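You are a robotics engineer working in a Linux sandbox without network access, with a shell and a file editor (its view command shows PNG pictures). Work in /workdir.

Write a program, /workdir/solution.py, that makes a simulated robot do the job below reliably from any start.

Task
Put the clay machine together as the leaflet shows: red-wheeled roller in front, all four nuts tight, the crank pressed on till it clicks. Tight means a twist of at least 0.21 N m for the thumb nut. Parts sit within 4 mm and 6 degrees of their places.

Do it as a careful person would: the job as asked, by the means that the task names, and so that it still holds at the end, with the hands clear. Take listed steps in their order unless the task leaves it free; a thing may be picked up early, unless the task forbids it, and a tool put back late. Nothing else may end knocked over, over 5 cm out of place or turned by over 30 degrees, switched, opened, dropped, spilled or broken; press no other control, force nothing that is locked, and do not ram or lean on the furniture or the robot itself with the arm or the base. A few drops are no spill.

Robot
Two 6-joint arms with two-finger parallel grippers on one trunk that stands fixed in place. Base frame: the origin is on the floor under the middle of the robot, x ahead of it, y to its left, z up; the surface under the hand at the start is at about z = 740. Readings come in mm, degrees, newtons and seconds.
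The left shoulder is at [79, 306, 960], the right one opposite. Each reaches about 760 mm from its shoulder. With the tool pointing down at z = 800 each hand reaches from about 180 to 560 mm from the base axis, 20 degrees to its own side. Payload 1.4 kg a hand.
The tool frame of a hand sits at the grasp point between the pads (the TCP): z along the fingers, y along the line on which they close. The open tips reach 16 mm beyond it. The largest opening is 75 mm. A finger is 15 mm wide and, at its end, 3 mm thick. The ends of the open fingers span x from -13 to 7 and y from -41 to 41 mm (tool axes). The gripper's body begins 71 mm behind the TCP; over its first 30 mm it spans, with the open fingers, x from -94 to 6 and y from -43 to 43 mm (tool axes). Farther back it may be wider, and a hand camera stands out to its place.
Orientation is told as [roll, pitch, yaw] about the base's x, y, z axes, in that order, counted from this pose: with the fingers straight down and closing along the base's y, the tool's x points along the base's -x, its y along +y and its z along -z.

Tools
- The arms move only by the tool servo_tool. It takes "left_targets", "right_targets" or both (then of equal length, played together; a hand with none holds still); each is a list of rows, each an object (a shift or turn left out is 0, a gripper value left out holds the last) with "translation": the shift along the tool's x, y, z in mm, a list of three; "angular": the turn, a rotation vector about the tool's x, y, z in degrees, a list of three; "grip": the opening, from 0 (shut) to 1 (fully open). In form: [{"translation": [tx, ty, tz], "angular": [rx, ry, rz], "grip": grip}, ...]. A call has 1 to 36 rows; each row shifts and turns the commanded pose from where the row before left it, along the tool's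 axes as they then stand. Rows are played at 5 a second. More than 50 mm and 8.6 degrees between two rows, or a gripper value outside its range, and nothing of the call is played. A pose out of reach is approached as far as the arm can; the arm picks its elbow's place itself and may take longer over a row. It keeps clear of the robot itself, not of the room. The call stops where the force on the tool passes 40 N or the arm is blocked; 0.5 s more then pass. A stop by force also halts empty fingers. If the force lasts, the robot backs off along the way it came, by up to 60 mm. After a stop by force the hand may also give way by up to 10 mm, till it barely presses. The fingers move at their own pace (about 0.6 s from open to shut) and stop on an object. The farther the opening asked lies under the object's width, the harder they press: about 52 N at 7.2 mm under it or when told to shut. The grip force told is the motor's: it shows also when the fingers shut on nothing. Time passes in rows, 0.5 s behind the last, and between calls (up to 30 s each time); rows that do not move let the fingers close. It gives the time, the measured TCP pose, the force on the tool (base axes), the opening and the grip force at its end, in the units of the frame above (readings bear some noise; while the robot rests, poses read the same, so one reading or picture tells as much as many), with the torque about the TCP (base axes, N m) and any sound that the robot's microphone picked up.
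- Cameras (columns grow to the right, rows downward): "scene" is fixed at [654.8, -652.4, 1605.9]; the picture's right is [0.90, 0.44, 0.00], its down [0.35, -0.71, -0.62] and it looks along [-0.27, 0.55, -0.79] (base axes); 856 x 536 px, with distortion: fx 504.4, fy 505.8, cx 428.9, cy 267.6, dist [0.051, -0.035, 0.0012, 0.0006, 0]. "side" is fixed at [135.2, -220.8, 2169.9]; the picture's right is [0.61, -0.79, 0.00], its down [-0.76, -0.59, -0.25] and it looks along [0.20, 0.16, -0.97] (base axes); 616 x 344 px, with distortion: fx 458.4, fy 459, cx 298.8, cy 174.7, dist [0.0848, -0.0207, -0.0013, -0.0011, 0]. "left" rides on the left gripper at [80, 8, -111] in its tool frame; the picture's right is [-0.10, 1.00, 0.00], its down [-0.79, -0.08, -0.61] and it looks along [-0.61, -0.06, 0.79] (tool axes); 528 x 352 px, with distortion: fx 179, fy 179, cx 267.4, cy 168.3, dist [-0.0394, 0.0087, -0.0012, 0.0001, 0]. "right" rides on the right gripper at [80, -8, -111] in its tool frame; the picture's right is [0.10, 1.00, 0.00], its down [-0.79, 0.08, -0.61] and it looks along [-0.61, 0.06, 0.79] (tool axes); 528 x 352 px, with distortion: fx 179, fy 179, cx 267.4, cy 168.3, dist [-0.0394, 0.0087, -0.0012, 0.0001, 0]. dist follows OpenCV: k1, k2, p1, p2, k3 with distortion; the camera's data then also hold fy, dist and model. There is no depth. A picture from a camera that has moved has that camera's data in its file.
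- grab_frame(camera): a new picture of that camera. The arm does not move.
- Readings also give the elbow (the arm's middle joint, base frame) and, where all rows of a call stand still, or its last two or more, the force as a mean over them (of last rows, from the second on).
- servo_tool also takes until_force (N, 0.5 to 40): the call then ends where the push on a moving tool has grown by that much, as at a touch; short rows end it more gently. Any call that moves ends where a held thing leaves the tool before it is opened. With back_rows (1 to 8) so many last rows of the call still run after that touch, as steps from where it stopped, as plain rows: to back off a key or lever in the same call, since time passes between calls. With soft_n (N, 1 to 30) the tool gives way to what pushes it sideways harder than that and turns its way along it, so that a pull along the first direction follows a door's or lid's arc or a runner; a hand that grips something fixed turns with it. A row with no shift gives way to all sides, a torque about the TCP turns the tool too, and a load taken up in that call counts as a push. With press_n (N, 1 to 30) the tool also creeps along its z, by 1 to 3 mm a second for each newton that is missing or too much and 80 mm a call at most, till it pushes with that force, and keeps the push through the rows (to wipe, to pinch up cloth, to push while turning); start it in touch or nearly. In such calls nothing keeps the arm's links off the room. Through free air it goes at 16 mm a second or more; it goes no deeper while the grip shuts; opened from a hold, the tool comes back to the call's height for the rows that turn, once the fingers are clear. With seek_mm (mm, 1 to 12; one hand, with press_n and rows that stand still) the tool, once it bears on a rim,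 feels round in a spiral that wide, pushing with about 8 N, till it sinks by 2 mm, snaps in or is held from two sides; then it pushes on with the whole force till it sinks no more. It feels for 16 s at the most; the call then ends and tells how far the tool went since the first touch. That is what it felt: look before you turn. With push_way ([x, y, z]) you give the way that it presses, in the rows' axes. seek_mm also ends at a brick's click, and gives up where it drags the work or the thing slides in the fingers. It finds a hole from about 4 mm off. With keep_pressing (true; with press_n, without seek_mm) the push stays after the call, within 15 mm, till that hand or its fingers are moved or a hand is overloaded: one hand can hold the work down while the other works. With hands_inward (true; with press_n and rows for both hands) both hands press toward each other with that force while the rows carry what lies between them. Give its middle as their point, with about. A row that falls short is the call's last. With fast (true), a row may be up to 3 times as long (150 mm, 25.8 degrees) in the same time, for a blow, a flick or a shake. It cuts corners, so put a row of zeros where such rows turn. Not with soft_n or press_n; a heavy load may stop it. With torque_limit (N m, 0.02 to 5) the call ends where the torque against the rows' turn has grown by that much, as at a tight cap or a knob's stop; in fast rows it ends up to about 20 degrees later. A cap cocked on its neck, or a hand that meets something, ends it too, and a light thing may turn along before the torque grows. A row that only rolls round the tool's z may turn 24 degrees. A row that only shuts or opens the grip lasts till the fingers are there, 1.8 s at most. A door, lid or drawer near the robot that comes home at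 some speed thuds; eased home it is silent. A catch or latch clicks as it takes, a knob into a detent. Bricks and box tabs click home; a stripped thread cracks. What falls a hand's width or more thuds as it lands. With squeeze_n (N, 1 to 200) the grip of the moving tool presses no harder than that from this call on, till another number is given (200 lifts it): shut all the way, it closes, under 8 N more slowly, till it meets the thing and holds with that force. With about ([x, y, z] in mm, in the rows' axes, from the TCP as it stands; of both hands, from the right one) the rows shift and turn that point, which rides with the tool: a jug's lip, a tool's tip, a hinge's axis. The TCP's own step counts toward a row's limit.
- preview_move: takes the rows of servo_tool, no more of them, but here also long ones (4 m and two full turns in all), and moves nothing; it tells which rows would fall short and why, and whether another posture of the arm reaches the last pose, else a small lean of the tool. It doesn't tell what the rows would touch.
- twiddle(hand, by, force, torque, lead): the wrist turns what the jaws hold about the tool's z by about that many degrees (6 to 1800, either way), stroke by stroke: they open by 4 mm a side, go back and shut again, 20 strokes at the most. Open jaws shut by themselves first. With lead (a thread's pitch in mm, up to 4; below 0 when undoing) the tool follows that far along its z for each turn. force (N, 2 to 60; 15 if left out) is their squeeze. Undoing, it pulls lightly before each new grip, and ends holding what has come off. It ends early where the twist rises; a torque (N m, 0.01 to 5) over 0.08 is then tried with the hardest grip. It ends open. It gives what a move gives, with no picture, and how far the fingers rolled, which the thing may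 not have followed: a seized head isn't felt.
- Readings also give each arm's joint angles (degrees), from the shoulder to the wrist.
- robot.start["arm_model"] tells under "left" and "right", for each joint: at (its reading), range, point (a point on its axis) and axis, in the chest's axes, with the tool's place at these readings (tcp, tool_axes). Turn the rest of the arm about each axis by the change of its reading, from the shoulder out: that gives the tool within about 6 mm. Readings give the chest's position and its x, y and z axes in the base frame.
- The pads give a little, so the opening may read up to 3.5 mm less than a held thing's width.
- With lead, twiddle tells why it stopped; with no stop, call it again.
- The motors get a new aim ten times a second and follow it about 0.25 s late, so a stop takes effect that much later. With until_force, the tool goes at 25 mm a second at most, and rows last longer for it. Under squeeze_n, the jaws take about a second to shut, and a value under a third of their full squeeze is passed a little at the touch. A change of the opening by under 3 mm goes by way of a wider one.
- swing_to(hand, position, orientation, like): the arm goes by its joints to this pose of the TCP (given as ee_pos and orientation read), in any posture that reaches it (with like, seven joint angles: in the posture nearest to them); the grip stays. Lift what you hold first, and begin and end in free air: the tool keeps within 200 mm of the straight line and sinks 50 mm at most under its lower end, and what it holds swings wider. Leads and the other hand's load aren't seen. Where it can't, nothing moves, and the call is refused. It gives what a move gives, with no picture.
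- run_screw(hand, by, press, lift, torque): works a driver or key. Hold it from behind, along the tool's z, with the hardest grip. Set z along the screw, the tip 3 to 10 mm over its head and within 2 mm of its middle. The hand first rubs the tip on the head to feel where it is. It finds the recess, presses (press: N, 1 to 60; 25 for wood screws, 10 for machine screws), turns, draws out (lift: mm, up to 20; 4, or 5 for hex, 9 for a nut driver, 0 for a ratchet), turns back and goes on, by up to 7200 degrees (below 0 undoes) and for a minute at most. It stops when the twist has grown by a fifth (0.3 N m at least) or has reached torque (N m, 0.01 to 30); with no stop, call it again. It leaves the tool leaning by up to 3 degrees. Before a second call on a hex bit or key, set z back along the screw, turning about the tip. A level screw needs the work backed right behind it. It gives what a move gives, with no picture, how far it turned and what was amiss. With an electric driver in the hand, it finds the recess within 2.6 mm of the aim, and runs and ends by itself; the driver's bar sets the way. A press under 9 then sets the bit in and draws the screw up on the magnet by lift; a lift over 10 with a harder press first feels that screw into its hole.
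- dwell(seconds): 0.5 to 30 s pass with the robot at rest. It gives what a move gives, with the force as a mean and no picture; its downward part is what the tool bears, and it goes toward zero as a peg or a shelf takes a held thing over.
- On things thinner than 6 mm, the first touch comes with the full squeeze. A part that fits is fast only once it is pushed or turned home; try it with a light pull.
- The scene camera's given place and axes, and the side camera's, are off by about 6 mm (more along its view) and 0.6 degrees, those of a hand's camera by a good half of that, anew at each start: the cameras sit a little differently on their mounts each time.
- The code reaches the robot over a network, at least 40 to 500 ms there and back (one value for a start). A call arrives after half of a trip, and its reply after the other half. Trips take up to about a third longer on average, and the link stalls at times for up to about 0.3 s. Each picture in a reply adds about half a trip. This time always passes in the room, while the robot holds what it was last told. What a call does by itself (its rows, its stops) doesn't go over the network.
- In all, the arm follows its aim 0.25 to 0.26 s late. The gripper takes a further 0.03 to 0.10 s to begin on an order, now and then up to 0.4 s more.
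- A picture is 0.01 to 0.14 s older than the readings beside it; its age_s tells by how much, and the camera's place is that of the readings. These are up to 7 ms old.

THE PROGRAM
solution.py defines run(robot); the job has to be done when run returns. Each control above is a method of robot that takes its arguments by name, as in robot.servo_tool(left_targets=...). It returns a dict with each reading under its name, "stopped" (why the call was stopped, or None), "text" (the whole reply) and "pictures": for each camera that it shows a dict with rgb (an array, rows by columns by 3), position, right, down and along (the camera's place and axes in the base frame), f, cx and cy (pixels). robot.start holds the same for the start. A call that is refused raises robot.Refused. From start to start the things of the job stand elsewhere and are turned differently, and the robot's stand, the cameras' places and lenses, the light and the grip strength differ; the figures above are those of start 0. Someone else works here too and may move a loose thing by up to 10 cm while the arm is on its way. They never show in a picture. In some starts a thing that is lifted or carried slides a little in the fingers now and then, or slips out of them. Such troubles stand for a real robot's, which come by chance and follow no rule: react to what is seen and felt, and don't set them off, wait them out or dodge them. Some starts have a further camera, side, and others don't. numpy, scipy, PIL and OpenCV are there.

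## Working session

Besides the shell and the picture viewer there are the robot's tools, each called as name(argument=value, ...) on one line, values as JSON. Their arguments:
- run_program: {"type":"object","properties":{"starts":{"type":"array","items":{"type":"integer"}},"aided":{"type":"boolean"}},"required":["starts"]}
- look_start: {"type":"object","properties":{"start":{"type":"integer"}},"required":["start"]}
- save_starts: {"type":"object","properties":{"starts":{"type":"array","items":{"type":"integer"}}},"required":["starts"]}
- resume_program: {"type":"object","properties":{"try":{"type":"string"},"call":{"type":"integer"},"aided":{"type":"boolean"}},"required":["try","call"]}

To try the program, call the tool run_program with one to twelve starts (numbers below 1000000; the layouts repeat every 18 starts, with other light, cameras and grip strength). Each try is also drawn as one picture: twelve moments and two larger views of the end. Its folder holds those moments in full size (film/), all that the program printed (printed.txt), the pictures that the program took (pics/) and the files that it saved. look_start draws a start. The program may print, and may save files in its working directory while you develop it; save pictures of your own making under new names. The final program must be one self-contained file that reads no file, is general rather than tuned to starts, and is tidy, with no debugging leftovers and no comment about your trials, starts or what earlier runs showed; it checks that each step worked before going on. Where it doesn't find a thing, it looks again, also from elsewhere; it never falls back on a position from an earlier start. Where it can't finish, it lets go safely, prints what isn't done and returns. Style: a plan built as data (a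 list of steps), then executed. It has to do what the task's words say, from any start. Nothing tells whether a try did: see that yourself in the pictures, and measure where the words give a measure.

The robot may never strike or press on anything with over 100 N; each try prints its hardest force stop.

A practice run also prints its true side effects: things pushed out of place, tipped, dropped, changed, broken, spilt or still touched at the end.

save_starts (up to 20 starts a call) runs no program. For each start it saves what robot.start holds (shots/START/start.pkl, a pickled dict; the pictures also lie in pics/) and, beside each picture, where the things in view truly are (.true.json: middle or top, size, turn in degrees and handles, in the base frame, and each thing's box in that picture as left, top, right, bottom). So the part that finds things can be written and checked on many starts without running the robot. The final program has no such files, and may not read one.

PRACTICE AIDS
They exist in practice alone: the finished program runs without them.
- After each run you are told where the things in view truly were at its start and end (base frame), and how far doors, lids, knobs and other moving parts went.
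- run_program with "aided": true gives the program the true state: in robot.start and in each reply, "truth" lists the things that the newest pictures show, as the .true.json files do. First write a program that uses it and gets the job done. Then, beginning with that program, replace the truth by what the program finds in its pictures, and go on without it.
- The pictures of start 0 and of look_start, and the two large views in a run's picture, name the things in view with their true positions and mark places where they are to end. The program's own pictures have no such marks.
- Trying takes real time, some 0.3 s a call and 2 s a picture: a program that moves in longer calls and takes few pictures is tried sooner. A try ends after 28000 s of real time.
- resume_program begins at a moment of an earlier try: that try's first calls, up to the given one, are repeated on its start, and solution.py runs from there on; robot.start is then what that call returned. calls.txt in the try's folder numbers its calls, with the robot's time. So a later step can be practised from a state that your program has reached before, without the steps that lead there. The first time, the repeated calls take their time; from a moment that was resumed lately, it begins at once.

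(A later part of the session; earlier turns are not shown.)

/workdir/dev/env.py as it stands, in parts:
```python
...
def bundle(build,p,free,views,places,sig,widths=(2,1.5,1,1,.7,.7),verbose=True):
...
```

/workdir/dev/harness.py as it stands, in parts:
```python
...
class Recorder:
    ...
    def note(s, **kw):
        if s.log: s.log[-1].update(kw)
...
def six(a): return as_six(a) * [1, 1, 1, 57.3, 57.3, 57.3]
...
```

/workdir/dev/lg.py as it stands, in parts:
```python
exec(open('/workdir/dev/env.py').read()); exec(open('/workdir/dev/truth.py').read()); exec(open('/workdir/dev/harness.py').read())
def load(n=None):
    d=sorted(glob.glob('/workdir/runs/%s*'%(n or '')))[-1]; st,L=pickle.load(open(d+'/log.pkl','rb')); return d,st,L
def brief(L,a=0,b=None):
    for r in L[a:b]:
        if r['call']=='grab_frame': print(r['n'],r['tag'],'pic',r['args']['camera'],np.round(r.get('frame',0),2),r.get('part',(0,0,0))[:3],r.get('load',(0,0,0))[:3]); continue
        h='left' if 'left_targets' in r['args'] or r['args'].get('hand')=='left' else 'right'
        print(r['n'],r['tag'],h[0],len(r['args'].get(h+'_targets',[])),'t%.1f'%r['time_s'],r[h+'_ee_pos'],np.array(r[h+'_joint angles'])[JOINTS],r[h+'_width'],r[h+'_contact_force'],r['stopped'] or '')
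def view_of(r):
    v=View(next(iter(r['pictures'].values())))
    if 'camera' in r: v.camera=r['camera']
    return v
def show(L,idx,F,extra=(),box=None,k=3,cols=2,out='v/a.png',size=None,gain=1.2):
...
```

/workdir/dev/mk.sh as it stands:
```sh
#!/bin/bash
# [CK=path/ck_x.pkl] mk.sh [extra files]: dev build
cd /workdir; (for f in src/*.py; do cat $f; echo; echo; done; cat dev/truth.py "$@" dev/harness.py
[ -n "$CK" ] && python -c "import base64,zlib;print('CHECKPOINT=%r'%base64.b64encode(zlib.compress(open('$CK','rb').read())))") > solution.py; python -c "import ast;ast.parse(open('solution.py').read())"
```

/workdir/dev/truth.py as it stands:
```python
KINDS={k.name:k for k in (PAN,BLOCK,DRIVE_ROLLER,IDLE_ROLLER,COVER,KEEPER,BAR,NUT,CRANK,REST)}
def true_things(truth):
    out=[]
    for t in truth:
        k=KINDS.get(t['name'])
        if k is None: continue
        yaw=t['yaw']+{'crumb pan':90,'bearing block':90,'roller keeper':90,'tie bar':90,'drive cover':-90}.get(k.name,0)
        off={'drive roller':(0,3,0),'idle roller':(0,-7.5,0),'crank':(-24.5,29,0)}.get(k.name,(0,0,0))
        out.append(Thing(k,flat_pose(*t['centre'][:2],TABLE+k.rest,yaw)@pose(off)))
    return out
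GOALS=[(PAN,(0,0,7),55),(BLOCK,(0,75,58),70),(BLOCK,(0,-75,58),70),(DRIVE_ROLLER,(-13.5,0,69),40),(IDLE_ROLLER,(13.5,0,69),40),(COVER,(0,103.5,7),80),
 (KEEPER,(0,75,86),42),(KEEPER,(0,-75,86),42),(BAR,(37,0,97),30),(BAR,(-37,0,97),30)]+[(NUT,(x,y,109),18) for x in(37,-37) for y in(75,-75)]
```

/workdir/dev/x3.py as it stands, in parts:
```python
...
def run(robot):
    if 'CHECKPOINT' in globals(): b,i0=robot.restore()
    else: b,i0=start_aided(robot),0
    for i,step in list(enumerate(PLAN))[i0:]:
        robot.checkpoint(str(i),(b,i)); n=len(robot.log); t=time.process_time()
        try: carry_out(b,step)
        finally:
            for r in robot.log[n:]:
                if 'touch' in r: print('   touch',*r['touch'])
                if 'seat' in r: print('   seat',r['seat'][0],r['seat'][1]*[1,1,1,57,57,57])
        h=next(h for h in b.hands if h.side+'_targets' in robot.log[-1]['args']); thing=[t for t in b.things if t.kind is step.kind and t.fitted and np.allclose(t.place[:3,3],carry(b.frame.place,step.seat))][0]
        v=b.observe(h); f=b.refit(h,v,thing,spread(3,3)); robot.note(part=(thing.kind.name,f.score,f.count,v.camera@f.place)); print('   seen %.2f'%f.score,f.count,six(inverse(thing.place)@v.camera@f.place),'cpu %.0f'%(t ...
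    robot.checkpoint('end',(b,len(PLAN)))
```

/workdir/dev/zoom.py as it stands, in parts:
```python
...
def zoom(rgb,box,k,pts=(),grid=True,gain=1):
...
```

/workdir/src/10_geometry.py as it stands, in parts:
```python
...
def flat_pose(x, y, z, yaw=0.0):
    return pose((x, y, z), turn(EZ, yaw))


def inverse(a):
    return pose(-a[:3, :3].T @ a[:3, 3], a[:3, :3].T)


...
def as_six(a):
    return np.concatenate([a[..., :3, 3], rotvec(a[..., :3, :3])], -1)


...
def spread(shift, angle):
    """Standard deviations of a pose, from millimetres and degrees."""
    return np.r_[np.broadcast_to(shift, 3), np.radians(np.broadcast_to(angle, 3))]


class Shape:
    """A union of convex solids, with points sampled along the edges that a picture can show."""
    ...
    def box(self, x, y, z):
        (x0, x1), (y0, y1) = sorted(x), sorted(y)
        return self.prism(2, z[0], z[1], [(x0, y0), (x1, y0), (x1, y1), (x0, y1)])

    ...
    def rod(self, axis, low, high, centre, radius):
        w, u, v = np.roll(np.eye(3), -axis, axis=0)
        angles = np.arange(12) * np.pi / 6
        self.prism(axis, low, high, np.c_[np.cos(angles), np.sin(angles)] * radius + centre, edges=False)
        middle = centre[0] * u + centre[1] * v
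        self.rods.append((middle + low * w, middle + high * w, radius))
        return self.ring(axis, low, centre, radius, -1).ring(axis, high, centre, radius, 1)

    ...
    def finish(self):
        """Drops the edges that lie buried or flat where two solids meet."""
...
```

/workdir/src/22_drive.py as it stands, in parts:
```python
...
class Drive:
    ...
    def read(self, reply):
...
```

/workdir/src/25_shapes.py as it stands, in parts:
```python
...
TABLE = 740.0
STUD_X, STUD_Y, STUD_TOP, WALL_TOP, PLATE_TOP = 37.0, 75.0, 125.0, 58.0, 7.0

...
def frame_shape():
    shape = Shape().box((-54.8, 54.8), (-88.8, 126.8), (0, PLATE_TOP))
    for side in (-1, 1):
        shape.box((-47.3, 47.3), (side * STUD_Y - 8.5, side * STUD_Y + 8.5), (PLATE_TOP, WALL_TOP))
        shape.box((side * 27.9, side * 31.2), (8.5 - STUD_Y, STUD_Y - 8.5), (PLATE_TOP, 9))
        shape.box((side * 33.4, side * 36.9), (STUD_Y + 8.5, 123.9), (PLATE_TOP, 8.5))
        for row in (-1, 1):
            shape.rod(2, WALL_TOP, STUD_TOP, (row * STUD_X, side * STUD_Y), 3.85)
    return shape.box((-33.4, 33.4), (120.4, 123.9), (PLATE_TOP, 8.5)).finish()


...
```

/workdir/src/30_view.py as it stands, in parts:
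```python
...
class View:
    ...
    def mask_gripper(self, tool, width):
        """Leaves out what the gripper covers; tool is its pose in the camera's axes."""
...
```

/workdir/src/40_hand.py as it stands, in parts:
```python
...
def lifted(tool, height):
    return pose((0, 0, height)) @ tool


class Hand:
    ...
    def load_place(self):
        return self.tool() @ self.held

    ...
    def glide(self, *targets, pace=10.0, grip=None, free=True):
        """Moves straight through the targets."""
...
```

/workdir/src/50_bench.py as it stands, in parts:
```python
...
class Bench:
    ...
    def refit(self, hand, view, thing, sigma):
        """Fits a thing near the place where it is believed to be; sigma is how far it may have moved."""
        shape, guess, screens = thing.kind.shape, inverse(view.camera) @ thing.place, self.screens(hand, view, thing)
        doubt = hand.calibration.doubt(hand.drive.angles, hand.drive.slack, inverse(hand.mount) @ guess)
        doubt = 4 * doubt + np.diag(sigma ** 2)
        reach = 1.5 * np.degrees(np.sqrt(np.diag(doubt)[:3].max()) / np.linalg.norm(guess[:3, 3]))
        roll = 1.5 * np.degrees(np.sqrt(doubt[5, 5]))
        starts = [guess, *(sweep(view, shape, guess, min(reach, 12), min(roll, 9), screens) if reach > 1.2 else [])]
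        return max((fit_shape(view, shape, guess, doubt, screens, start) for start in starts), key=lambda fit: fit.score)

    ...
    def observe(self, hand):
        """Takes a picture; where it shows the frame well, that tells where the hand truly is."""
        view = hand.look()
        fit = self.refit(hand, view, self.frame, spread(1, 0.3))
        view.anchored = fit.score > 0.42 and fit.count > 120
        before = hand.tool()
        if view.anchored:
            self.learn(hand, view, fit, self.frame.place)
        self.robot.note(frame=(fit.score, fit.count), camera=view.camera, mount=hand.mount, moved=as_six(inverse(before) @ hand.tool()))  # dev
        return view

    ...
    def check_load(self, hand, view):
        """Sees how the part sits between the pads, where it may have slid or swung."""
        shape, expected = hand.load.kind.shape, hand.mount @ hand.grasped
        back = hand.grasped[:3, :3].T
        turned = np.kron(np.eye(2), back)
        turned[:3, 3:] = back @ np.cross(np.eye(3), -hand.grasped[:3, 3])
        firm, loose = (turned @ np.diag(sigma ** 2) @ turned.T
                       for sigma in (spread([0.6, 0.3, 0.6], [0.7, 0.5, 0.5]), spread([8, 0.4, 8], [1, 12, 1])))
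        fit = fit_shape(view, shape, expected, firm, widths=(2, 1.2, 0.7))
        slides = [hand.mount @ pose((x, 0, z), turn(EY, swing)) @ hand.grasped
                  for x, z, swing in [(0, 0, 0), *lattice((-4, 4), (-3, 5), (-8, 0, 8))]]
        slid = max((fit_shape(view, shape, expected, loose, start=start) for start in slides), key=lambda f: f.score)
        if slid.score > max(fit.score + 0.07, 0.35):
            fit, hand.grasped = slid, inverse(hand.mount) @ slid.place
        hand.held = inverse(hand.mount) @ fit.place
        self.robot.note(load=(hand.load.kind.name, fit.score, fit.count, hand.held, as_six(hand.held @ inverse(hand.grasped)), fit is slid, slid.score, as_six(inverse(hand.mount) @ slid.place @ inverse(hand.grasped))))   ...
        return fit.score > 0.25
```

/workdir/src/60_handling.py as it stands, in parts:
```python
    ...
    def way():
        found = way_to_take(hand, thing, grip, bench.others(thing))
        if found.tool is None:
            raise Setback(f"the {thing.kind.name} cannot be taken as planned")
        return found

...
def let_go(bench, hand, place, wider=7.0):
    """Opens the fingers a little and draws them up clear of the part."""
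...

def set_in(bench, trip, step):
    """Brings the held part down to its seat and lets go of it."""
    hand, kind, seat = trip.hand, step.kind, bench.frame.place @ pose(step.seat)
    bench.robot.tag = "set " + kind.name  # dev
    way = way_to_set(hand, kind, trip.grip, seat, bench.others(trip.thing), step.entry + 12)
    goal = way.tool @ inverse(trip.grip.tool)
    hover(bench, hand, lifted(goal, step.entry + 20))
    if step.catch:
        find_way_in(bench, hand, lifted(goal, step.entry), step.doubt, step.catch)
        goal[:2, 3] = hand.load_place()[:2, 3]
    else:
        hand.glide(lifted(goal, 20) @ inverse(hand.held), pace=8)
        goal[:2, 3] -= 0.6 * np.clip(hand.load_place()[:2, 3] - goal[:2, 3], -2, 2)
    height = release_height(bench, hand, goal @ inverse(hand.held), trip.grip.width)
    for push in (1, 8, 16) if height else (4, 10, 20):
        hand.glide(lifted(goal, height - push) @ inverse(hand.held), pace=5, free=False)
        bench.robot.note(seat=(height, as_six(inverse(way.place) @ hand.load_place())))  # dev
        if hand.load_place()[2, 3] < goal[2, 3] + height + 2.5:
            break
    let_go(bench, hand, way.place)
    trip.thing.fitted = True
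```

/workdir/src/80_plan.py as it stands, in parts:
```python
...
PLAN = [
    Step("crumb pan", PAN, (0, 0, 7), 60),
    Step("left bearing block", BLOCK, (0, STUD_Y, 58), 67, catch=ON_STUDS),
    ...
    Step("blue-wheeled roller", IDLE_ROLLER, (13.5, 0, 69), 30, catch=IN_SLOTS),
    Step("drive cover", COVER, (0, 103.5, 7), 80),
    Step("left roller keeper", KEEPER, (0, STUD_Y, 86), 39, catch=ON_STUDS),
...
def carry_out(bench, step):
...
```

View /workdir/v/a.png

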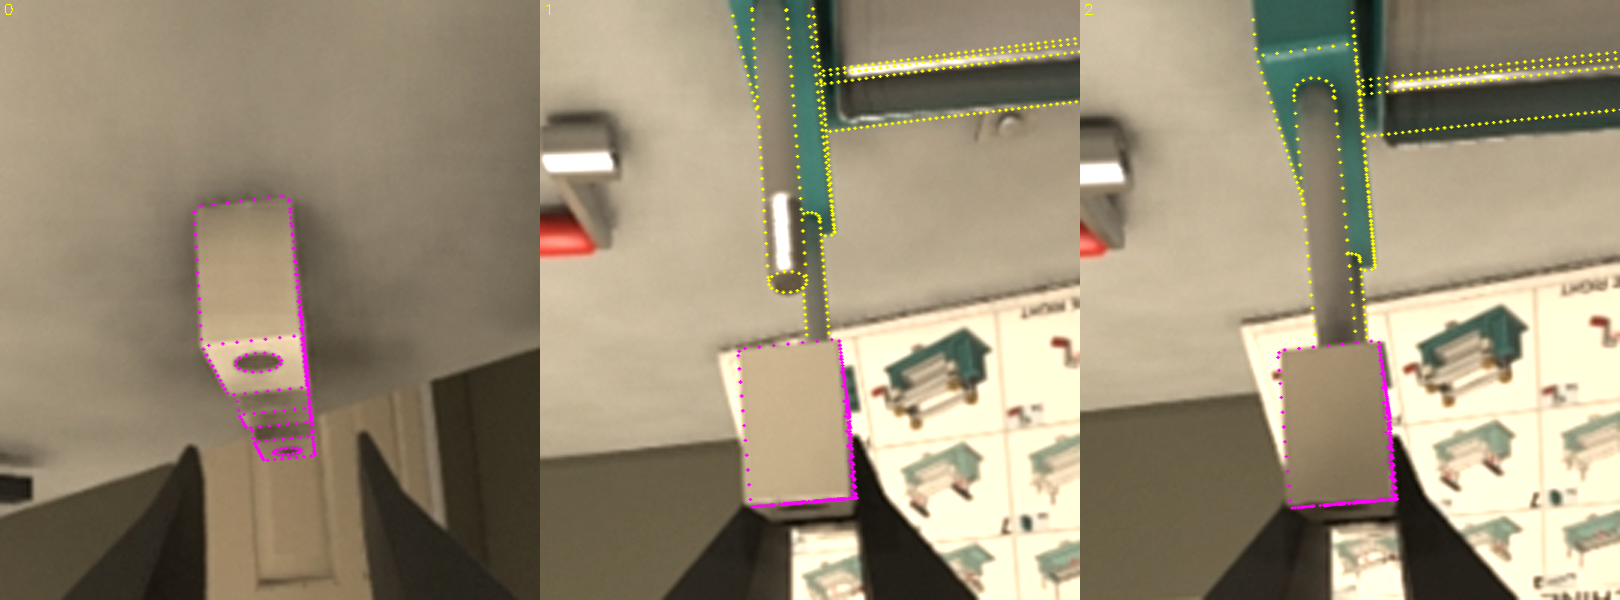

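```bash
cd /workdir && cat dev/show.py | head -8; cat >> dev/show.py <<'E'
def sheet(ims,cols,out):
    h=max(i.shape[0] for i in ims); w=max(i.shape[1] for i in ims); rows=-(-len(ims)//cols); S=np.zeros((rows*h,cols*w,3),np.uint8)
    for k,i in enumerate(ims):
        y,x=k//cols*h,k%cols*w; S[y:y+i.shape[0],x:x+i.shape[1]]=i; cv2.putText(S,str(k),(x+3,y+14),0,.5,(255,255,0),1)
    cv2.imwrite(out,S[:,:,::-1])
E
rm v/a.png; python -c "
exec(open('dev/lg.py').read()); d,st,L=load('017')
R={r['n']:r for r in L}
sheet([zoom(view_of(R[n]).rgb,b,3,[],grid=False,gain=1.6) for n,b in ((112,(200,0,350,130)),(114,(200,20,350,150)),(119,(190,40,340,180)),(25,(180,0,350,156)),(27,(180,10,350,166)),(32,(180,30,350,186)))],3,'v/a.png')
"
```

```text
import pickle,numpy as np,cv2,sys
def pics(run):
    L=pickle.load(open(run+'/log.pkl','rb')); return [dict(list(r['pictures'].values())[0],tag=r['tag'],cam=list(r['pictures'])[0]) for r in L if r.get('pictures')]
def sheet(ims,cols,out,labels=None):
    ims=[np.ascontiguousarray(i) for i in ims]
    for k,i in enumerate(ims): cv2.putText(i,str(labels[k] if labels else k),(3,14),0,.5,(255,255,0),1)
    while len(ims)%cols: ims.append(np.zeros_like(ims[0]))
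    cv2.imwrite(out,np.vstack([np.hstack(ims[i:i+cols]) for i in range(0,len(ims),cols)])[:,:,::-1])
```

View /workdir/v/a.png

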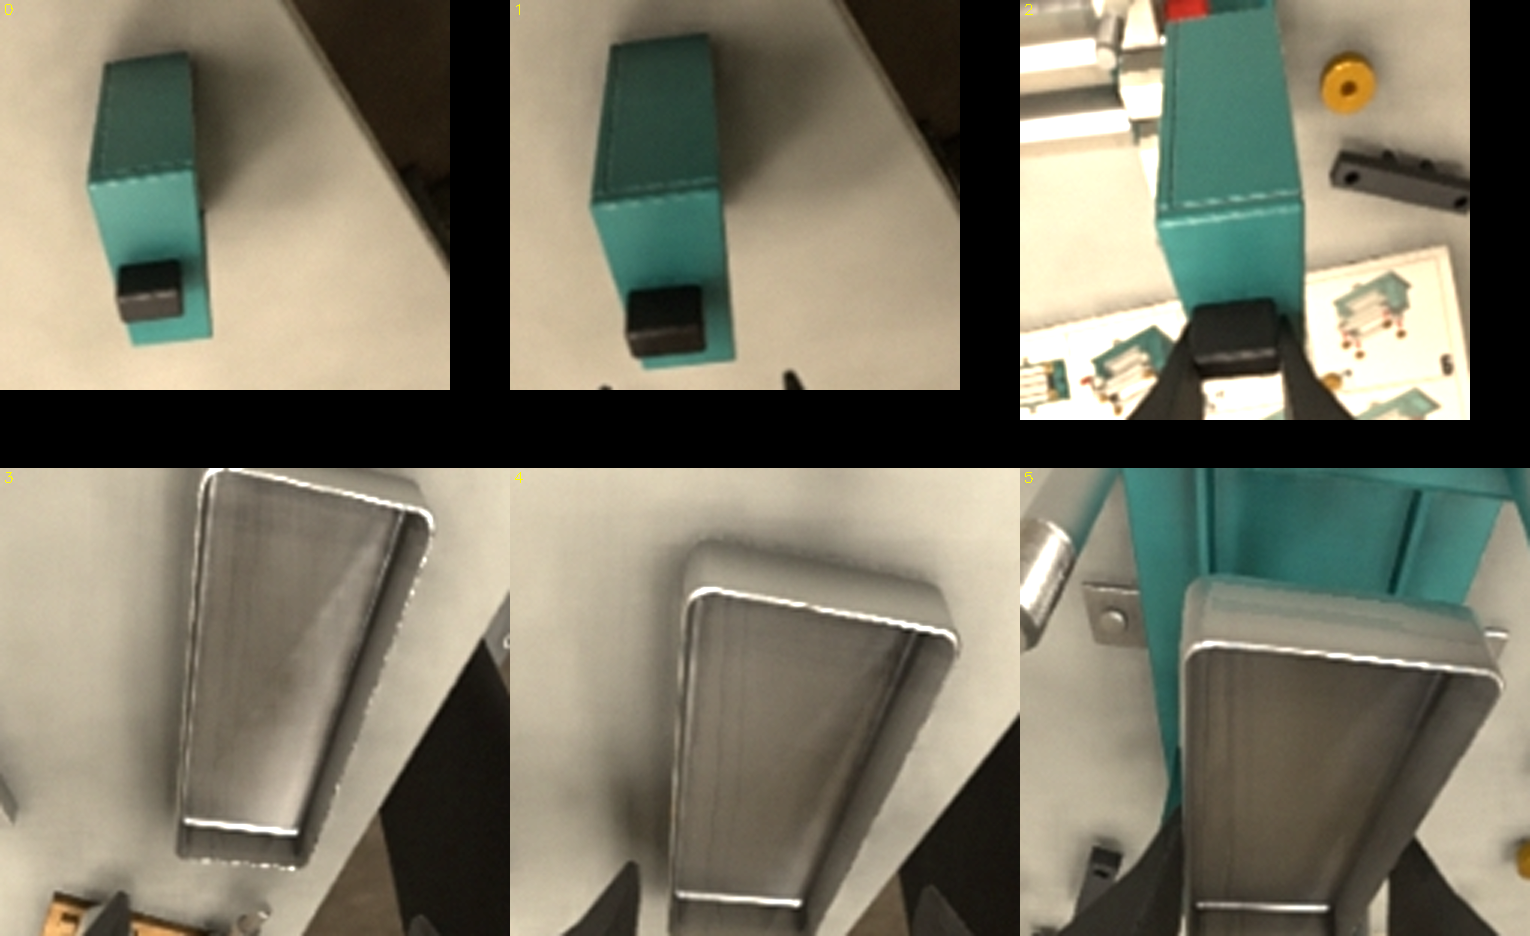

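```bash
cd /workdir
python - <<'E'
p='/workdir/src/25_shapes.py'; s=open(p).read()
s=s.replace("37.0, 75.0, 125.0, 58.0, 7.0","37.0, 75.0, 127.0, 60.0, 9.0").replace("(-88.8, 126.8), (0, PLATE_TOP)","(-88.8, 126.8), (2, PLATE_TOP)").replace("(PLATE_TOP, 9))","(PLATE_TOP, 11))").replace("(PLATE_TOP, 8.5)","(PLATE_TOP, 10.5)")
open(p,'w').write(s)
p='/workdir/dev/truth.py'; s=open(p).read()
s=s.replace("'drive cover':-90","'drive cover':90"); open(p,'w').write(s)
p='/workdir/src/80_plan.py'; s=open(p).read()
for a,b in (("(0, 0, 7)","(0, 0, 9)"),(", 58)",", 60)"),("69), 30","72), 26.5"),("103.5, 7)","103.5, 9)"),(", 86)",", 88)"),(", 97)",", 99)")): s=s.replace(a,b)
open(p,'w').write(s)
p='/workdir/src/50_bench.py'; s=open(p).read()
s=s.replace("key=lambda f: f.score)\n        if slid.score > max(fit.score + 0.07, 0.35):","key=lambda f: f.support)\n        before = fit  # dev\n        if slid.score > 0.35 and slid.support > 1.4 * fit.support:")
s=s.replace("as_six(hand.held @ inverse(hand.grasped)), fit is slid, slid.score, as_six(inverse(hand.mount) @ slid.place @ inverse(hand.grasped))","as_six(inverse(expected) @ fit.place), fit is slid, (before.support, slid.support), as_six(inverse(expected) @ slid.place)")
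s=s.replace("for start in starts), key=lambda fit: fit.score)","for start in starts), key=lambda fit: fit.support)")
s=s.replace("fit.count > 120","fit.count > 80")
open(p,'w').write(s)
p='/workdir/src/60_handling.py'; s=open(p).read()
a=s.index("    for push in (1, 8, 16)"); b=s.index("    let_go(bench, hand, way.place)")
s=s[:a]+'''    lower(bench, hand, lifted(goal, height))
'''+s[b:]
s=s.replace('''def set_in(''','''def lower(bench, hand, goal):
    """Slides the held part down to its goal in stages, easing off where it binds; tells what is left."""
    stalls = 0
    while stalls < 3:
        place = hand.load_place()
        left = place[2, 3] - goal[2, 3]
        if left < 1.5:
            break
        aim = lifted(goal, max(left - 18, -4)) @ inverse(hand.held)
        hand.glide(*([lifted(goal, left + 5) @ inverse(hand.held)] if stalls else []), aim, pace=5, free=False)
        stalls = stalls + 1 if place[2, 3] - hand.load_place()[2, 3] < min(5, left / 2) else 0
        bench.robot.note(seat=(goal[2, 3] - TABLE, as_six(inverse(goal) @ hand.load_place())))  # dev
    return left


def set_in(''')
open(p,'w').write(s)
p='/workdir/dev/x3.py'; s=open(p).read()
s=s.replace("""                if 'seat' in r""","""                if 'load' in r: print('   load %.2f'%r['load'][1],r['load'][2],r['load'][4]*[1,1,1,57,57,57],r['load'][5],np.round(r['load'][6]),r['load'][7]*[1,1,1,57,57,57])
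                if 'seat' in r""")
open(p,'w').write(s)
E
dev/mk.sh dev/x3.py
```

```text
(no output)
```

run_program(starts=[16], aided=true)

```text
start 16: the program crashed; ended at 88 s after 27 calls; force stops 0; side effects: none; picture: runs/019_start16/film.png
truly, at the start (base frame, mm): crumb pan middle [295.0, -232.0, 750.0], turned -85.0 degrees; bearing block middle [508.0, 368.0, 754.0], turned 144.0 degrees; roller keeper middle [622.0, 191.0, 752.0], turned -20.0 degrees; tie bar middle [412.0, -242.0, 746.0], turned 106.0 degrees; bearing block middle [421.0, 257.0, 754.0], turned -111.0 degrees; roller keeper middle [688.0, 333.0, 752.0], turned -1.0 degrees; tie bar middle [500.0, -272.0, 746.0], turned 81.0 degrees; drive roller middle [296.0, -41.0, 760.0], turned -13.0 degrees; idle roller middle [357.0, -44.0, 760.0], turned -13.0 degrees; drive cover middle [393.0, 382.0, 791.0], turned 53.0 degrees; crank middle [578.0, -194.0, 750.0], turned -8.0 degrees; thumb nut middle [387.0, 187.0, 748.0], turned -62.0 degrees; thumb nut middle [357.0, 115.0, 748.0], turned 4.0 degrees; thumb nut middle [504.0, 228.0, 748.0], turned 23.0 degrees; thumb nut middle [559.0, 152.0, 748.0], turned -59.0 degrees; roller rest middle [327.0, -44.0, 747.0], turned -103.0 degrees
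truly, at the end (base frame, mm): crumb pan middle [271.0, -326.0, 750.0], turned -83.0 degrees; bearing block middle [508.0, 368.0, 754.0], turned 144.0 degrees; roller keeper middle [622.0, 191.0, 752.0], turned -20.0 degrees; tie bar middle [412.0, -242.0, 746.0], turned 106.0 degrees; bearing block middle [421.0, 257.0, 754.0], turned -111.0 degrees; roller keeper middle [688.0, 333.0, 752.0], turned -1.0 degrees; tie bar middle [500.0, -272.0, 746.0], turned 81.0 degrees; drive roller middle [296.0, -41.0, 760.0], turned -13.0 degrees; idle roller middle [357.0, -44.0, 760.0], turned -13.0 degrees; drive cover middle [393.0, 382.0, 791.0], turned 53.0 degrees; crank middle [578.0, -194.0, 750.0], turned -8.0 degrees; thumb nut middle [387.0, 187.0, 748.0], turned -62.0 degrees; thumb nut middle [357.0, 115.0, 748.0], turned 4.0 degrees; thumb nut middle [504.0, 228.0, 748.0], turned 23.0 degrees; thumb nut middle [559.0, 152.0, 748.0], turned -59.0 degrees; roller rest middle [327.0, -44.0, 747.0], turned -103.0 degrees
checkpoint 0 call 22
crumb pan right cost 1.4 az -90 pitch 22.5 [0. 0. 5.] None
Traceback (most recent call last):
  File "solution.py", line 1455, in run
    try: _run(rec)
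         ~~~~^^^^^
  File "solution.py", line 1412, in run
    try: carry_out(b,step)
         ~~~~~~~~~^^^^^^^^
  File "solution.py", line 1384, in carry_out
    take(bench, trip)
    ~~~~^^^^^^^^^^^^^
  File "solution.py", line 1217, in take
    raise Setback(f"the {thing.kind.name} is not where it was")
<run_path>.Setback: the crumb pan is not where it was
```

```bash
cd /workdir && cat $(ls -d runs/* | tail -1)/printed.txt | head -70
```

```text
checkpoint 0 call 22
crumb pan right cost 1.4 az -90 pitch 22.5 [0. 0. 5.] None
Traceback (most recent call last):
  File "solution.py", line 1455, in run
    try: _run(rec)
         ~~~~^^^^^
  File "solution.py", line 1412, in run
    try: carry_out(b,step)
         ~~~~~~~~~^^^^^^^^
  File "solution.py", line 1384, in carry_out
    take(bench, trip)
    ~~~~^^^^^^^^^^^^^
  File "solution.py", line 1217, in take
    raise Setback(f"the {thing.kind.name} is not where it was")
<run_path>.Setback: the crumb pan is not where it was
```

```bash
cd /workdir && python - <<'E'
p='/workdir/dev/x3.py'; s=open(p).read()
s=s.replace("""        try: carry_out(b,step)
""","""        try:
            try: carry_out(b,step)
            except Setback as e:
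                print('SETBACK',e)
                if any(h.load for h in b.hands): raise
                for t in true_things(robot.grab_frame(camera='scene')['truth']):
                    c=[o for o in b.things if o.kind is t.kind]; o=min(c,key=lambda o:np.linalg.norm(o.place[:3,3]-t.place[:3,3]))
                    if not o.fitted: o.place=t.place
                carry_out(b,step)
""")
open(p,'w').write(s)
E
dev/mk.sh dev/x3.py
```

```text
(no output)
```

run_program(starts=[16], aided=true)

```text
start 16: the program crashed; ended at 424 s after 158 calls; force stops 0; side effects: none; picture: runs/020_start16/film.png
truly, at the start (base frame, mm): crumb pan middle [295.0, -232.0, 750.0], turned -85.0 degrees; bearing block middle [508.0, 368.0, 754.0], turned 144.0 degrees; roller keeper middle [622.0, 191.0, 752.0], turned -20.0 degrees; tie bar middle [412.0, -242.0, 746.0], turned 106.0 degrees; bearing block middle [421.0, 257.0, 754.0], turned -111.0 degrees; roller keeper middle [688.0, 333.0, 752.0], turned -1.0 degrees; tie bar middle [500.0, -272.0, 746.0], turned 81.0 degrees; drive roller middle [296.0, -41.0, 760.0], turned -13.0 degrees; idle roller middle [357.0, -44.0, 760.0], turned -13.0 degrees; drive cover middle [393.0, 382.0, 791.0], turned 53.0 degrees; crank middle [578.0, -194.0, 750.0], turned -8.0 degrees; thumb nut middle [387.0, 187.0, 748.0], turned -62.0 degrees; thumb nut middle [357.0, 115.0, 748.0], turned 4.0 degrees; thumb nut middle [504.0, 228.0, 748.0], turned 23.0 degrees; thumb nut middle [559.0, 152.0, 748.0], turned -59.0 degrees; roller rest middle [327.0, -44.0, 747.0], turned -103.0 degrees
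truly, at the end (base frame, mm): crumb pan middle [512.0, -11.0, 761.0], turned -94.0 degrees; bearing block middle [511.0, -85.0, 814.0], turned 90.0 degrees; roller keeper middle [511.0, 64.0, 828.0], turned -90.0 degrees; tie bar middle [412.0, -242.0, 746.0], turned 106.0 degrees; bearing block middle [511.0, 65.0, 814.0], turned -90.0 degrees; roller keeper middle [688.0, 333.0, 752.0], turned -1.0 degrees; tie bar middle [500.0, -272.0, 746.0], turned 81.0 degrees; drive roller middle [497.0, -14.0, 812.0], turned 0.0 degrees; idle roller middle [524.0, -5.0, 812.0], turned 0.0 degrees; drive cover middle [510.0, 93.0, 799.0], turned -90.0 degrees; crank middle [578.0, -194.0, 750.0], turned -8.0 degrees; thumb nut middle [387.0, 187.0, 748.0], turned -62.0 degrees; thumb nut middle [357.0, 115.0, 748.0], turned 4.0 degrees; thumb nut middle [504.0, 228.0, 748.0], turned 23.0 degrees; thumb nut middle [559.0, 152.0, 748.0], turned -59.0 degrees; roller rest middle [326.0, -44.0, 747.0], turned -103.0 degrees
0.  0.4] [ 0.85  0.63 -4.46] -0.36592938049309964
   touch [-0.8  0. ] [-0.35  0.09 -6.24] 0.19054312800105322
   seat 72.0 [ 1.19  0.14 13.65  0.35 -0.47 -0.08]
   seat 72.0 [ 1.32  0.77 11.71  0.44 -0.57 -0.15]
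   seat 72.0 [ 1.72  2.87  7.86  0.98 -0.49  0.25]
   seat 72.0 [ 1.41  2.49  6.59  0.94 -0.5  -0.05]
   seen 0.73 136 [ 0.61  0.85 -3.15  0.78  0.03 -0.22] cpu 5
checkpoint 4 call 103
blue-wheeled roller right cost 1.2 az 90 pitch 30.0 [ 0.  0. -7.] None
   load 0.60 153 [-0.26  0.14 -0.04  0.26  0.11 -0.21] False [61. 62.] [-0.3   0.4  -0.15  0.36  0.28 -0.21]
   touch [0. 0.] [ 1.4   1.65 -6.26] 0.062740513263293
   seat 86.31636707403095 [-0.27  0.13 -1.8   0.19 -0.07  0.04]
   seen 0.67 139 [ 0.25 -1.14  4.16 -2.47 -0.06  0.24] cpu 5
checkpoint 5 call 118
drive cover left cost 1.2 az -90 pitch 37.5 [ 0.  2. 88.] None
   load 0.78 176 [ 0.97  0.23  0.27 -0.09 -0.48 -0.02] False [101. 102.] [ 0.98  0.25  0.39 -0.25 -0.49 -0.08]
   seat 9.0 [ 1.62  0.31  6.91  0.16 -0.3   0.05]
   seat 9.0 [ 1.59  0.2  -2.01  0.06 -0.3   0.04]
   seen 0.71 172 [ 0.71  1.13 -1.67  0.92 -0.49  0.06] cpu 5
checkpoint 6 call 136
left roller keeper left cost 3.5 az 0 pitch 22.5 [ 0.  0. -1.] None
SETBACK the roller keeper is not where it was
left roller keeper left cost 0.4 az 0 pitch 22.5 [ 0.  0. -1.] None
   load 0.72 92 [ 0.62  0.23  0.43  0.04  0.05 -0.04] False [48. 50.] [ 1.39  0.22 -0.05 -0.02 -0.21  0.09]
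   touch [0. 0.] [ 0.1  -0.32 -8.35] -0.017711201754821104
   seat 96.0 [ 0.86  0.21  6.53  0.16 -0.01  0.05]
   seat 96.0 [ 0.93  0.42 -2.75  0.08 -0.22  0.01]
Traceback (most recent call last):
  File "solution.py", line 1463, in run
    try: _run(rec)
         ~~~~^^^^^
  File "solution.py", line 1427, in run
    v=b.observe(h); f=b.refit(h,v,thing,spread(3,3)); robot.note(part=(thing.kind.name,f.score,f.count,v.camera@f.place)); print('   seen %.2f'%f.score,f.count,six(inverse(thing.place)@v.camera@f.place),'cpu %.0f'%(time.process_time()-t))
                                                                                                                                                                                                                       ~~~~~~~~~~~~~~~~~~~^~
TypeError: unsupported operand type(s) for -: 'float' and 'Thing'
```

```bash
cd /workdir && cat $(ls -d runs/* | tail -1)/printed.txt | head -70
```

```text
checkpoint 0 call 22
crumb pan right cost 1.4 az -90 pitch 22.5 [0. 0. 5.] None
   load 0.38 299 [ 0.1  -0.12  0.05 -0.06 -0.35 -0.09] False [54. 64.] [-0.74  4.37  1.5   0.96  1.35 -1.89]
   seat 9.677907041332219 [-1.48  0.3   5.76 -0.1   0.03 -0.19]
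   seat 9.677907041332219 [-1.58 -0.11  1.35 -0.3   0.4  -0.07]
   seen 0.66 271 [-2.63  1.47  3.61 -0.78  3.97 -3.49] cpu 6
checkpoint 1 call 39
left bearing block left cost 0.2 az 0 pitch 22.5 [0. 0. 4.] None
   load 0.69 119 [ 0.18  0.28 -0.14  0.16 -0.34  0.31] False [58. 59.] [ 0.55  0.34 -0.3   0.2  -0.54  0.44]
   touch [0. 0.] [ 1.29 -1.93  1.36] -0.619790491919531
   touch [0. 0.] [  0.08   1.4  -10.13] 0.49985389353327037
   seat 60.0 [ 1.67 -0.97 49.75 -0.29 -0.68 -0.22]
   seat 60.0 [ 1.47 -0.94 48.68 -0.33 -0.72 -0.26]
   seat 60.0 [ 1.31 -1.18 33.97 -0.22 -0.23  0.27]
   seat 60.0 [ 1.17 -0.51 18.68  0.04 -0.24 -0.27]
   seat 60.0 [ 0.31 -0.39  1.85  0.04 -0.01 -0.  ]
   seat 60.0 [ 1.38 -1.22  0.2  -0.13 -0.32  0.03]
   seen 0.70 155 [ 0.55 -0.35  0.29 -0.95 -0.18 -0.85] cpu 6
checkpoint 2 call 61
right bearing block left cost 1.9 az 180 pitch 45.0 [0. 0. 4.] None
   load 0.62 79 [ 0.01 -0.12  0.28 -0.22 -0.09  0.15] False [33. 36.] [ 0.13 -0.04 -1.4  -0.21 -0.64  0.06]
   touch [0. 0.] [ 1.21 -0.19 -4.98] 0.29788786466929196
   seat 60.0 [-0.95 -0.04 48.38  0.04  0.21 -0.31]
   seat 60.0 [-0.78 -0.31 34.15  0.13  0.18  0.  ]
   seat 60.0 [-1.16  0.04 21.08  0.25  0.38  0.07]
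   seat 60.0 [-0.39 -0.35  6.3   0.05  0.06 -0.01]
   seat 60.0 [-1.11 -0.07  0.3   0.24  0.27  0.06]
   seen 0.58 141 [-0.65 -0.04 -0.17 -0.69 -0.    0.06] cpu 4
checkpoint 3 call 81
red-wheeled roller right cost 1.3 az 90 pitch 22.5 [ 0.  0. -8.] None
   load 0.65 155 [-0.22 -0.3  -0.22  0.37  0.12 -0.12] False [69. 71.] [-0.27 -0.17 -0.4   0.54  0.23 -0.12]
   touch [0. 0.] [ 1.23 -1.09 -2.9 ] -0.08103579233170422
   touch [0.  0.4] [ 0.85  0.63 -4.46] -0.36592938049309964
   touch [-0.8  0. ] [-0.35  0.09 -6.24] 0.19054312800105322
   seat 72.0 [ 1.19  0.14 13.65  0.35 -0.47 -0.08]
   seat 72.0 [ 1.32  0.77 11.71  0.44 -0.57 -0.15]
   seat 72.0 [ 1.72  2.87  7.86  0.98 -0.49  0.25]
   seat 72.0 [ 1.41  2.49  6.59  0.94 -0.5  -0.05]
   seen 0.73 136 [ 0.61  0.85 -3.15  0.78  0.03 -0.22] cpu 5
checkpoint 4 call 103
blue-wheeled roller right cost 1.2 az 90 pitch 30.0 [ 0.  0. -7.] None
   load 0.60 153 [-0.26  0.14 -0.04  0.26  0.11 -0.21] False [61. 62.] [-0.3   0.4  -0.15  0.36  0.28 -0.21]
   touch [0. 0.] [ 1.4   1.65 -6.26] 0.062740513263293
   seat 86.31636707403095 [-0.27  0.13 -1.8   0.19 -0.07  0.04]
   seen 0.67 139 [ 0.25 -1.14  4.16 -2.47 -0.06  0.24] cpu 5
checkpoint 5 call 118
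drive cover left cost 1.2 az -90 pitch 37.5 [ 0.  2. 88.] None
   load 0.78 176 [ 0.97  0.23  0.27 -0.09 -0.48 -0.02] False [101. 102.] [ 0.98  0.25  0.39 -0.25 -0.49 -0.08]
   seat 9.0 [ 1.62  0.31  6.91  0.16 -0.3   0.05]
   seat 9.0 [ 1.59  0.2  -2.01  0.06 -0.3   0.04]
   seen 0.71 172 [ 0.71  1.13 -1.67  0.92 -0.49  0.06] cpu 5
checkpoint 6 call 136
left roller keeper left cost 3.5 az 0 pitch 22.5 [ 0.  0. -1.] None
SETBACK the roller keeper is not where it was
left roller keeper left cost 0.4 az 0 pitch 22.5 [ 0.  0. -1.] None
   load 0.72 92 [ 0.62  0.23  0.43  0.04  0.05 -0.04] False [48. 50.] [ 1.39  0.22 -0.05 -0.02 -0.21  0.09]
   touch [0. 0.] [ 0.1  -0.32 -8.35] -0.017711201754821104
   seat 96.0 [ 0.86  0.21  6.53  0.16 -0.01  0.05]
   seat 96.0 [ 0.93  0.42 -2.75  0.08 -0.22  0.01]
Traceback (most recent call last):
  File "solution.py", line 1463, in run
    try: _run(rec)
         ~~~~^^^^^
  File "solution.py", line 1427, in run
    v=b.observe(h); f=b.refit(h,v,thing,spread(3,3)); robot.note(part=(thing.kind.name,f.score,f.count,v.camera@f.place)); print('   seen %.2f'%f.score,f.count,six(inverse(thing.place)@v.camera@f.place),'cpu %.0f'%(time.process_time()-t))
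                                                                                                                                                                                                                       ~~~~~~~~~~~~~~~~~~~^~
```

```bash
cd /workdir && rm -f v/a.png; python -c "
exec(open('dev/lg.py').read()); d,st,L=load('020')
print([(r['n'],r['tag'][:9]) for r in L if r['call']=='grab_frame'][10:])
brief(L,31,39); brief(L,90,103)
F=flat_pose(510,-17.62,740)
show(L,[27,32,39,91,103,136],F,box=(150,0,400,200),k=2,cols=3,gain=1.3)
"
```

```text
[(25, 'take crum'), (27, 'take crum'), (32, 'set crumb'), (39, 'set crumb'), (42, 'take bear'), (44, 'take bear'), (49, 'set beari'), (61, 'set beari'), (63, 'take bear'), (65, 'take bear'), (71, 'set beari'), (81, 'set beari'), (85, 'take driv'), (87, 'take driv'), (92, 'set drive'), (103, 'set drive'), (105, 'take idle'), (107, 'take idle'), (112, 'set idle '), (118, 'set idle '), (121, 'take driv'), (123, 'take driv'), (129, 'set drive'), (136, 'set drive'), (138, 'take roll'), (140, 'take roll'), (141, 'take roll'), (144, 'take roll'), (146, 'take roll'), (151, 'set rolle'), (158, 'set rolle')]
32 set crumb pan pic right [  0.56 329.  ] (0, 0, 0) ('crumb pan', np.float64(0.3793202551767715), 299)
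33 set crumb pan r 12 t103.7 [507.3, -2.5, 803.8] [ 31.7  54.3  66.5  38.   72.5 -49.4] 55.4 [-2.8, -2.0, -1.5] 
34 set crumb pan r 8 t105.9 [507.5, -1.2, 788.1] [ 31.7  56.1  66.7  36.2  72.3 -49.4] 55.4 [0.2, -0.1, -0.4] 
35 set crumb pan r 6 t107.7 [507.6, -0.9, 783.8] [ 31.8  56.2  67.6  34.8  72.4 -49.4] 55.4 [-6.5, -4.3, 0.3] 
36 set crumb pan r 2 t108.7 [507.7, -1.0, 784.2] [ 31.8  56.2  67.6  34.9  72.4 -49.4] 55.4 [-5.1, -2.4, -1.6] 
37 set crumb pan r 2 t109.8 [508.4, -1.6, 784.1] [ 31.7  56.2  67.5  34.9  72.4 -49.4] 62.5 [-1.1, 0.0, 0.4] 
38 set crumb pan r 16 t113.7 [507.4, -2.9, 850.1] [ 31.6  51.8  60.2  47.1  72.4 -49.5] 62.5 [3.3, 0.7, -0.4] 
39 set crumb pan pic right [  0.61 586.  ] ('crumb pan', np.float64(0.6602939922129536), 271) (0, 0, 0)
91 set drive roller r 27 t254.9 [495.8, -0.4, 880.8] [ 32.   49.4  57.6  52.9  70.9 -48.6] 24.5 [-4.7, -2.7, -3.3] 
92 set drive roller pic right [  0.67 204.  ] (0, 0, 0) ('drive roller', np.float64(0.6481687030436539), 155)
93 set drive roller r 15 t259.4 [495.7, -2.3, 854.7] [ 32.1  50.7  61.   49.   71.7 -48.8] 24.5 [-1.6, 0.2, 0.6] 
94 set drive roller r 15 t263.2 [495.2, -0.4, 853.2] [ 32.2  50.7  61.3  48.3  71.4 -48.3] 24.5 [-3.0, -1.6, -1.2] 
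95 set drive roller r 15 t267.0 [494.0, -0.8, 851.6] [ 32.2  50.6  61.7  48.1  71.4 -48.8] 24.5 [1.2, -0.1, -0.3] 
96 set drive roller r 8 t269.2 [495.2, -0.8, 844.8] [ 32.2  50.8  63.1  46.3  71.5 -48.6] 24.5 [0.7, 1.3, 1.8] 
97 set drive roller r 8 t271.4 [495.2, -0.0, 842.9] [ 32.2  50.9  63.3  45.9  71.5 -48.6] 24.5 [3.6, 2.3, 4.0] 
98 set drive roller r 13 t274.6 [495.7, 1.9, 839.1] [ 32.2  51.3  63.7  44.9  70.9 -48.8] 24.5 [1.8, 1.0, 0.8] 
99 set drive roller r 12 t277.6 [495.4, 1.6, 838.0] [ 32.2  51.3  64.   44.6  71.  -48.5] 24.5 [-1.3, -1.1, 0.6] 
100 set drive roller r 2 t278.5 [495.1, 2.1, 838.4] [ 32.3  51.3  63.9  44.7  70.9 -48.5] 24.5 [1.9, -0.3, 0.0] 
101 set drive roller r 2 t279.5 [494.5, 1.5, 838.0] [ 32.3  51.2  64.   44.8  70.9 -48.5] 31.2 [-5.6, -3.1, -1.0] 
102 set drive roller r 16 t283.4 [493.5, 0.4, 906.3] [ 32.2  46.4  57.5  54.1  71.  -48.5] 31.2 [2.9, 1.6, -0.1] 
103 set drive roller pic right [  0.67 291.  ] ('drive roller', np.float64(0.7307563860931531), 136) (0, 0, 0)Traceback (most recent call last):
  File "<string>", line 6, in <module>
    show(L,[27,32,39,91,103,136],F,box=(150,0,400,200),k=2,cols=3,gain=1.3)
    ~~~~^^^^^^^^^^^^^^^^^^^^^^^^^^^^^^^^^^^^^^^^^^^^^^^^^^^^^^^^^^^^^^^^^^^
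  File "<string>", line 16, in show
  File "<string>", line 10, in view_of
StopIteration
```

View /workdir/v/a.png

```text
The path /workdir/v/a.png does not exist. Please provide a valid path.
```

```bash
cd /workdir && python -c "
exec(open('dev/lg.py').read()); d,st,L=load('020')
F=flat_pose(510,-17.62,740)
show(L,[27,32,39,92,103,136],F,box=(150,0,400,200),k=2,cols=3,gain=1.3)
"
```

```text
(no output)
```

View /workdir/v/a.png

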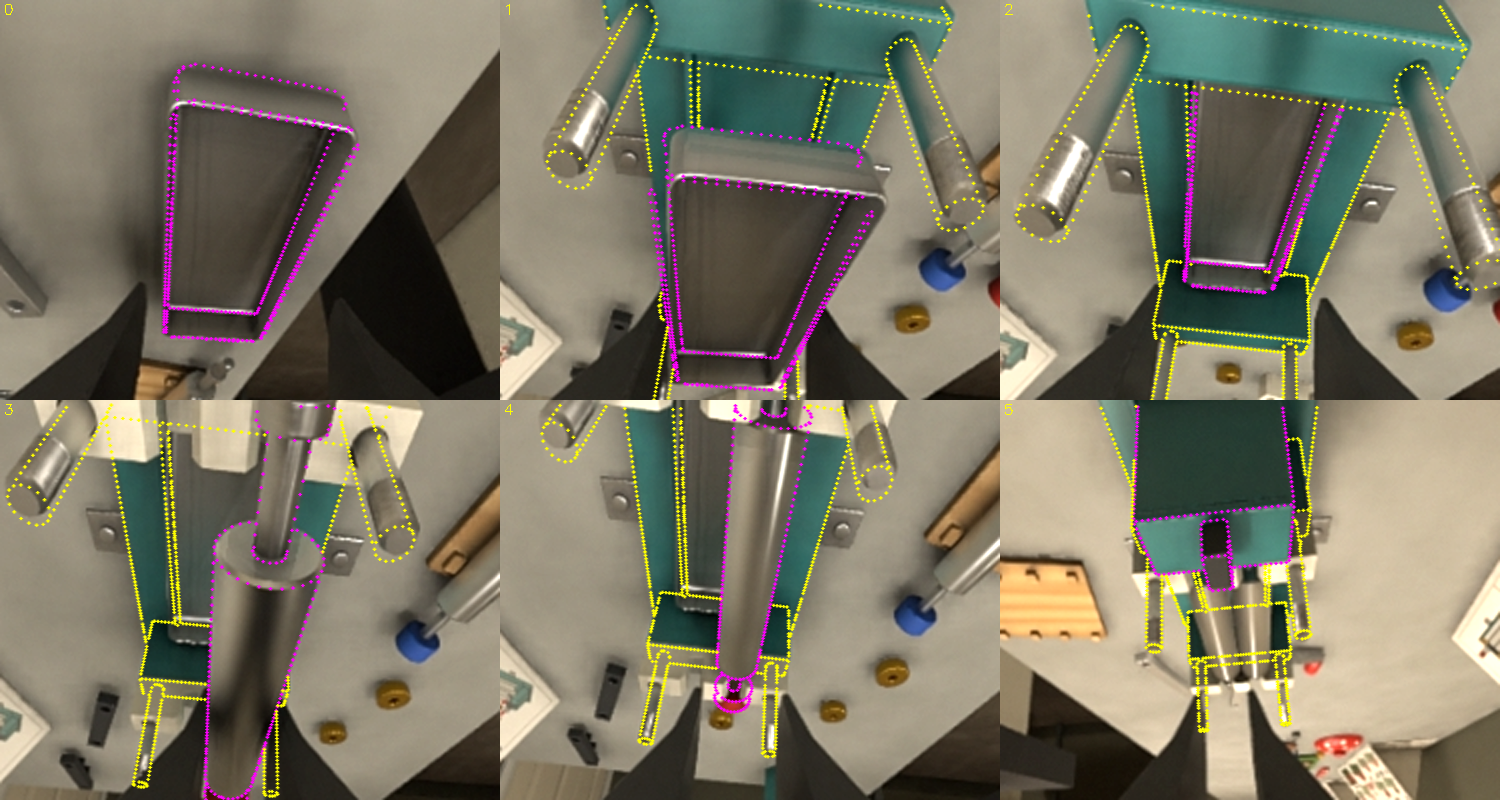

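```bash
cd /workdir && python -c "
exec(open('dev/lg.py').read()); d,st,L=load('020')
brief(L,136,146)
for r in L[136:146]:
    if 'part' in r: print(r['n'],six(r['part'][3]))
F=flat_pose(510,-17.62,740)
show(L,[138,140,144,146,151,158],F,box=(150,0,400,200),k=2,cols=3,gain=1.5)
def build(p):
    s=Shape().box((-p['px'],p['px']),(p['y0'],p['y1']),(p['z0'],p['pt']))
    for j in(-1,1):
        s.box((-p['wx'],p['wx']),(j*75-p['wt'],j*75+p['wt']),(p['pt'],60)).box((j*p['r0'],j*p['r1']),(p['wt']-75,75-p['wt']),(p['pt'],p['rh'])).box((j*p['c0'],j*p['c1']),(75+p['wt'],p['cy1']),(p['pt'],p['ch']))
        for i in(-1,1): s.rod(2,60,p['st'],(i*p['sx'],j*75),p['sr'])
    return s.box((-p['c0'],p['c0']),(p['cy0'],p['cy1']),(p['pt'],p['ch'])).finish()
p=dict(px=54.8,y0=-88.8,y1=126.8,z0=2,pt=9,wx=47.3,wt=8.5,r0=27.9,r1=31.2,rh=11,c0=33.4,c1=36.9,cy0=120.4,cy1=123.9,ch=10.5,st=127,sx=37,sr=3.85)
R=[r for r in L[:33] if r['call']=='grab_frame' and r['frame'][0]>.5]; d2,_,L2=load('014'); R+=[r for r in L2[20:] if r['call']=='grab_frame' and r['frame'][0]>.5][3:5]
V=[]; 
for r in R: v=view_of(r); v.mask_gripper(r['mount'],75 if 'load' not in r else 40); V.append(v)
p,_=bundle(build,p,list(p),V,[inverse(v.camera)@F for v in V],spread(3,1))
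"
```

```text
137 take roller keeper l 22 t376.2 [618.3, 204.2, 841.3] [  8.3  60.2  46.5  56.1  70.5 -80.6] 51.3 [-3.7, 0.7, -1.4] 
138 take roller keeper pic left [  0.6 230. ] ('roller keeper', np.float64(0.7134140417162511), 181) (0, 0, 0)
139 take roller keeper l 13 t380.4 [619.7, 192.8, 797.3] [  9.4  66.4  44.1  54.1  70.8 -79.6] 51.3 [-3.5, 0.5, -0.6] 
140 take roller keeper pic left [  0.58 200.  ] ('roller keeper', np.float64(0.0346625261471953), 164) (0, 0, 0)
141 take roller keeper pic scene 0 (0, 0, 0) (0, 0, 0)
142 take roller keeper l 33 t390.3 [573.2, 275.0, 936.5] [  4.8  51.1  40.9  71.1 106.8  45.9] 42.2 [14.1, -2.9, 2.9] 
143 take roller keeper l 15 t393.9 [575.3, 285.4, 841.5] [  4.5  58.4  48.4  64.7 112.3  65.9] 42.2 [-6.3, 0.9, -2.0] 
144 take roller keeper pic left [0. 0.] ('roller keeper', np.float64(0.7469574443449446), 153) (0, 0, 0)
145 take roller keeper l 13 t397.8 [575.8, 274.7, 795.3] [  5.7  61.3  53.5  57.2 112.5  67. ] 42.2 [6.7, -1.5, 0.8] 
146 take roller keeper pic left [0. 0.] ('roller keeper', np.float64(0.7698410828716832), 146) (0, 0, 0)
138 [622.51 180.41 751.77  -0.07   0.08  69.54]
140 [618.2  180.2  751.27   0.01   0.12  70.13]
144 [574.25 267.24 752.35  -0.1   -0.01  59.97]
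146 [573.91 267.38 752.4   -0.06  -0.17  59.94]
{'px': (54.73, 0.05), 'y0': (-89.11, 0.15), 'y1': (126.79, 0.21), 'z0': (1.86, 0.17), 'pt': (8.69, 0.13), 'wx': (47.37, 0.07), 'wt': (8.45, 0.04), 'r0': (27.73, 0.72), 'r1': (30.49, 0.61), 'rh': (9.46, 0.8), 'c0': (33.61, 0.14), 'c1': (36.92, 0.13), 'cy0': (120.55, 0.17), 'cy1': (127.95, 0.19), 'ch': (9.74, 0.26), 'st': (127.07, 0.15), 'sx': (37.08, 0.05), 'sr': (3.84, 0.02)} [0.56 0.57 0.55 0.52 0.56 0.53 0.58 0.54 0.47 0.56 0.54 0.5  0.37 0.54 0.5 ]
```

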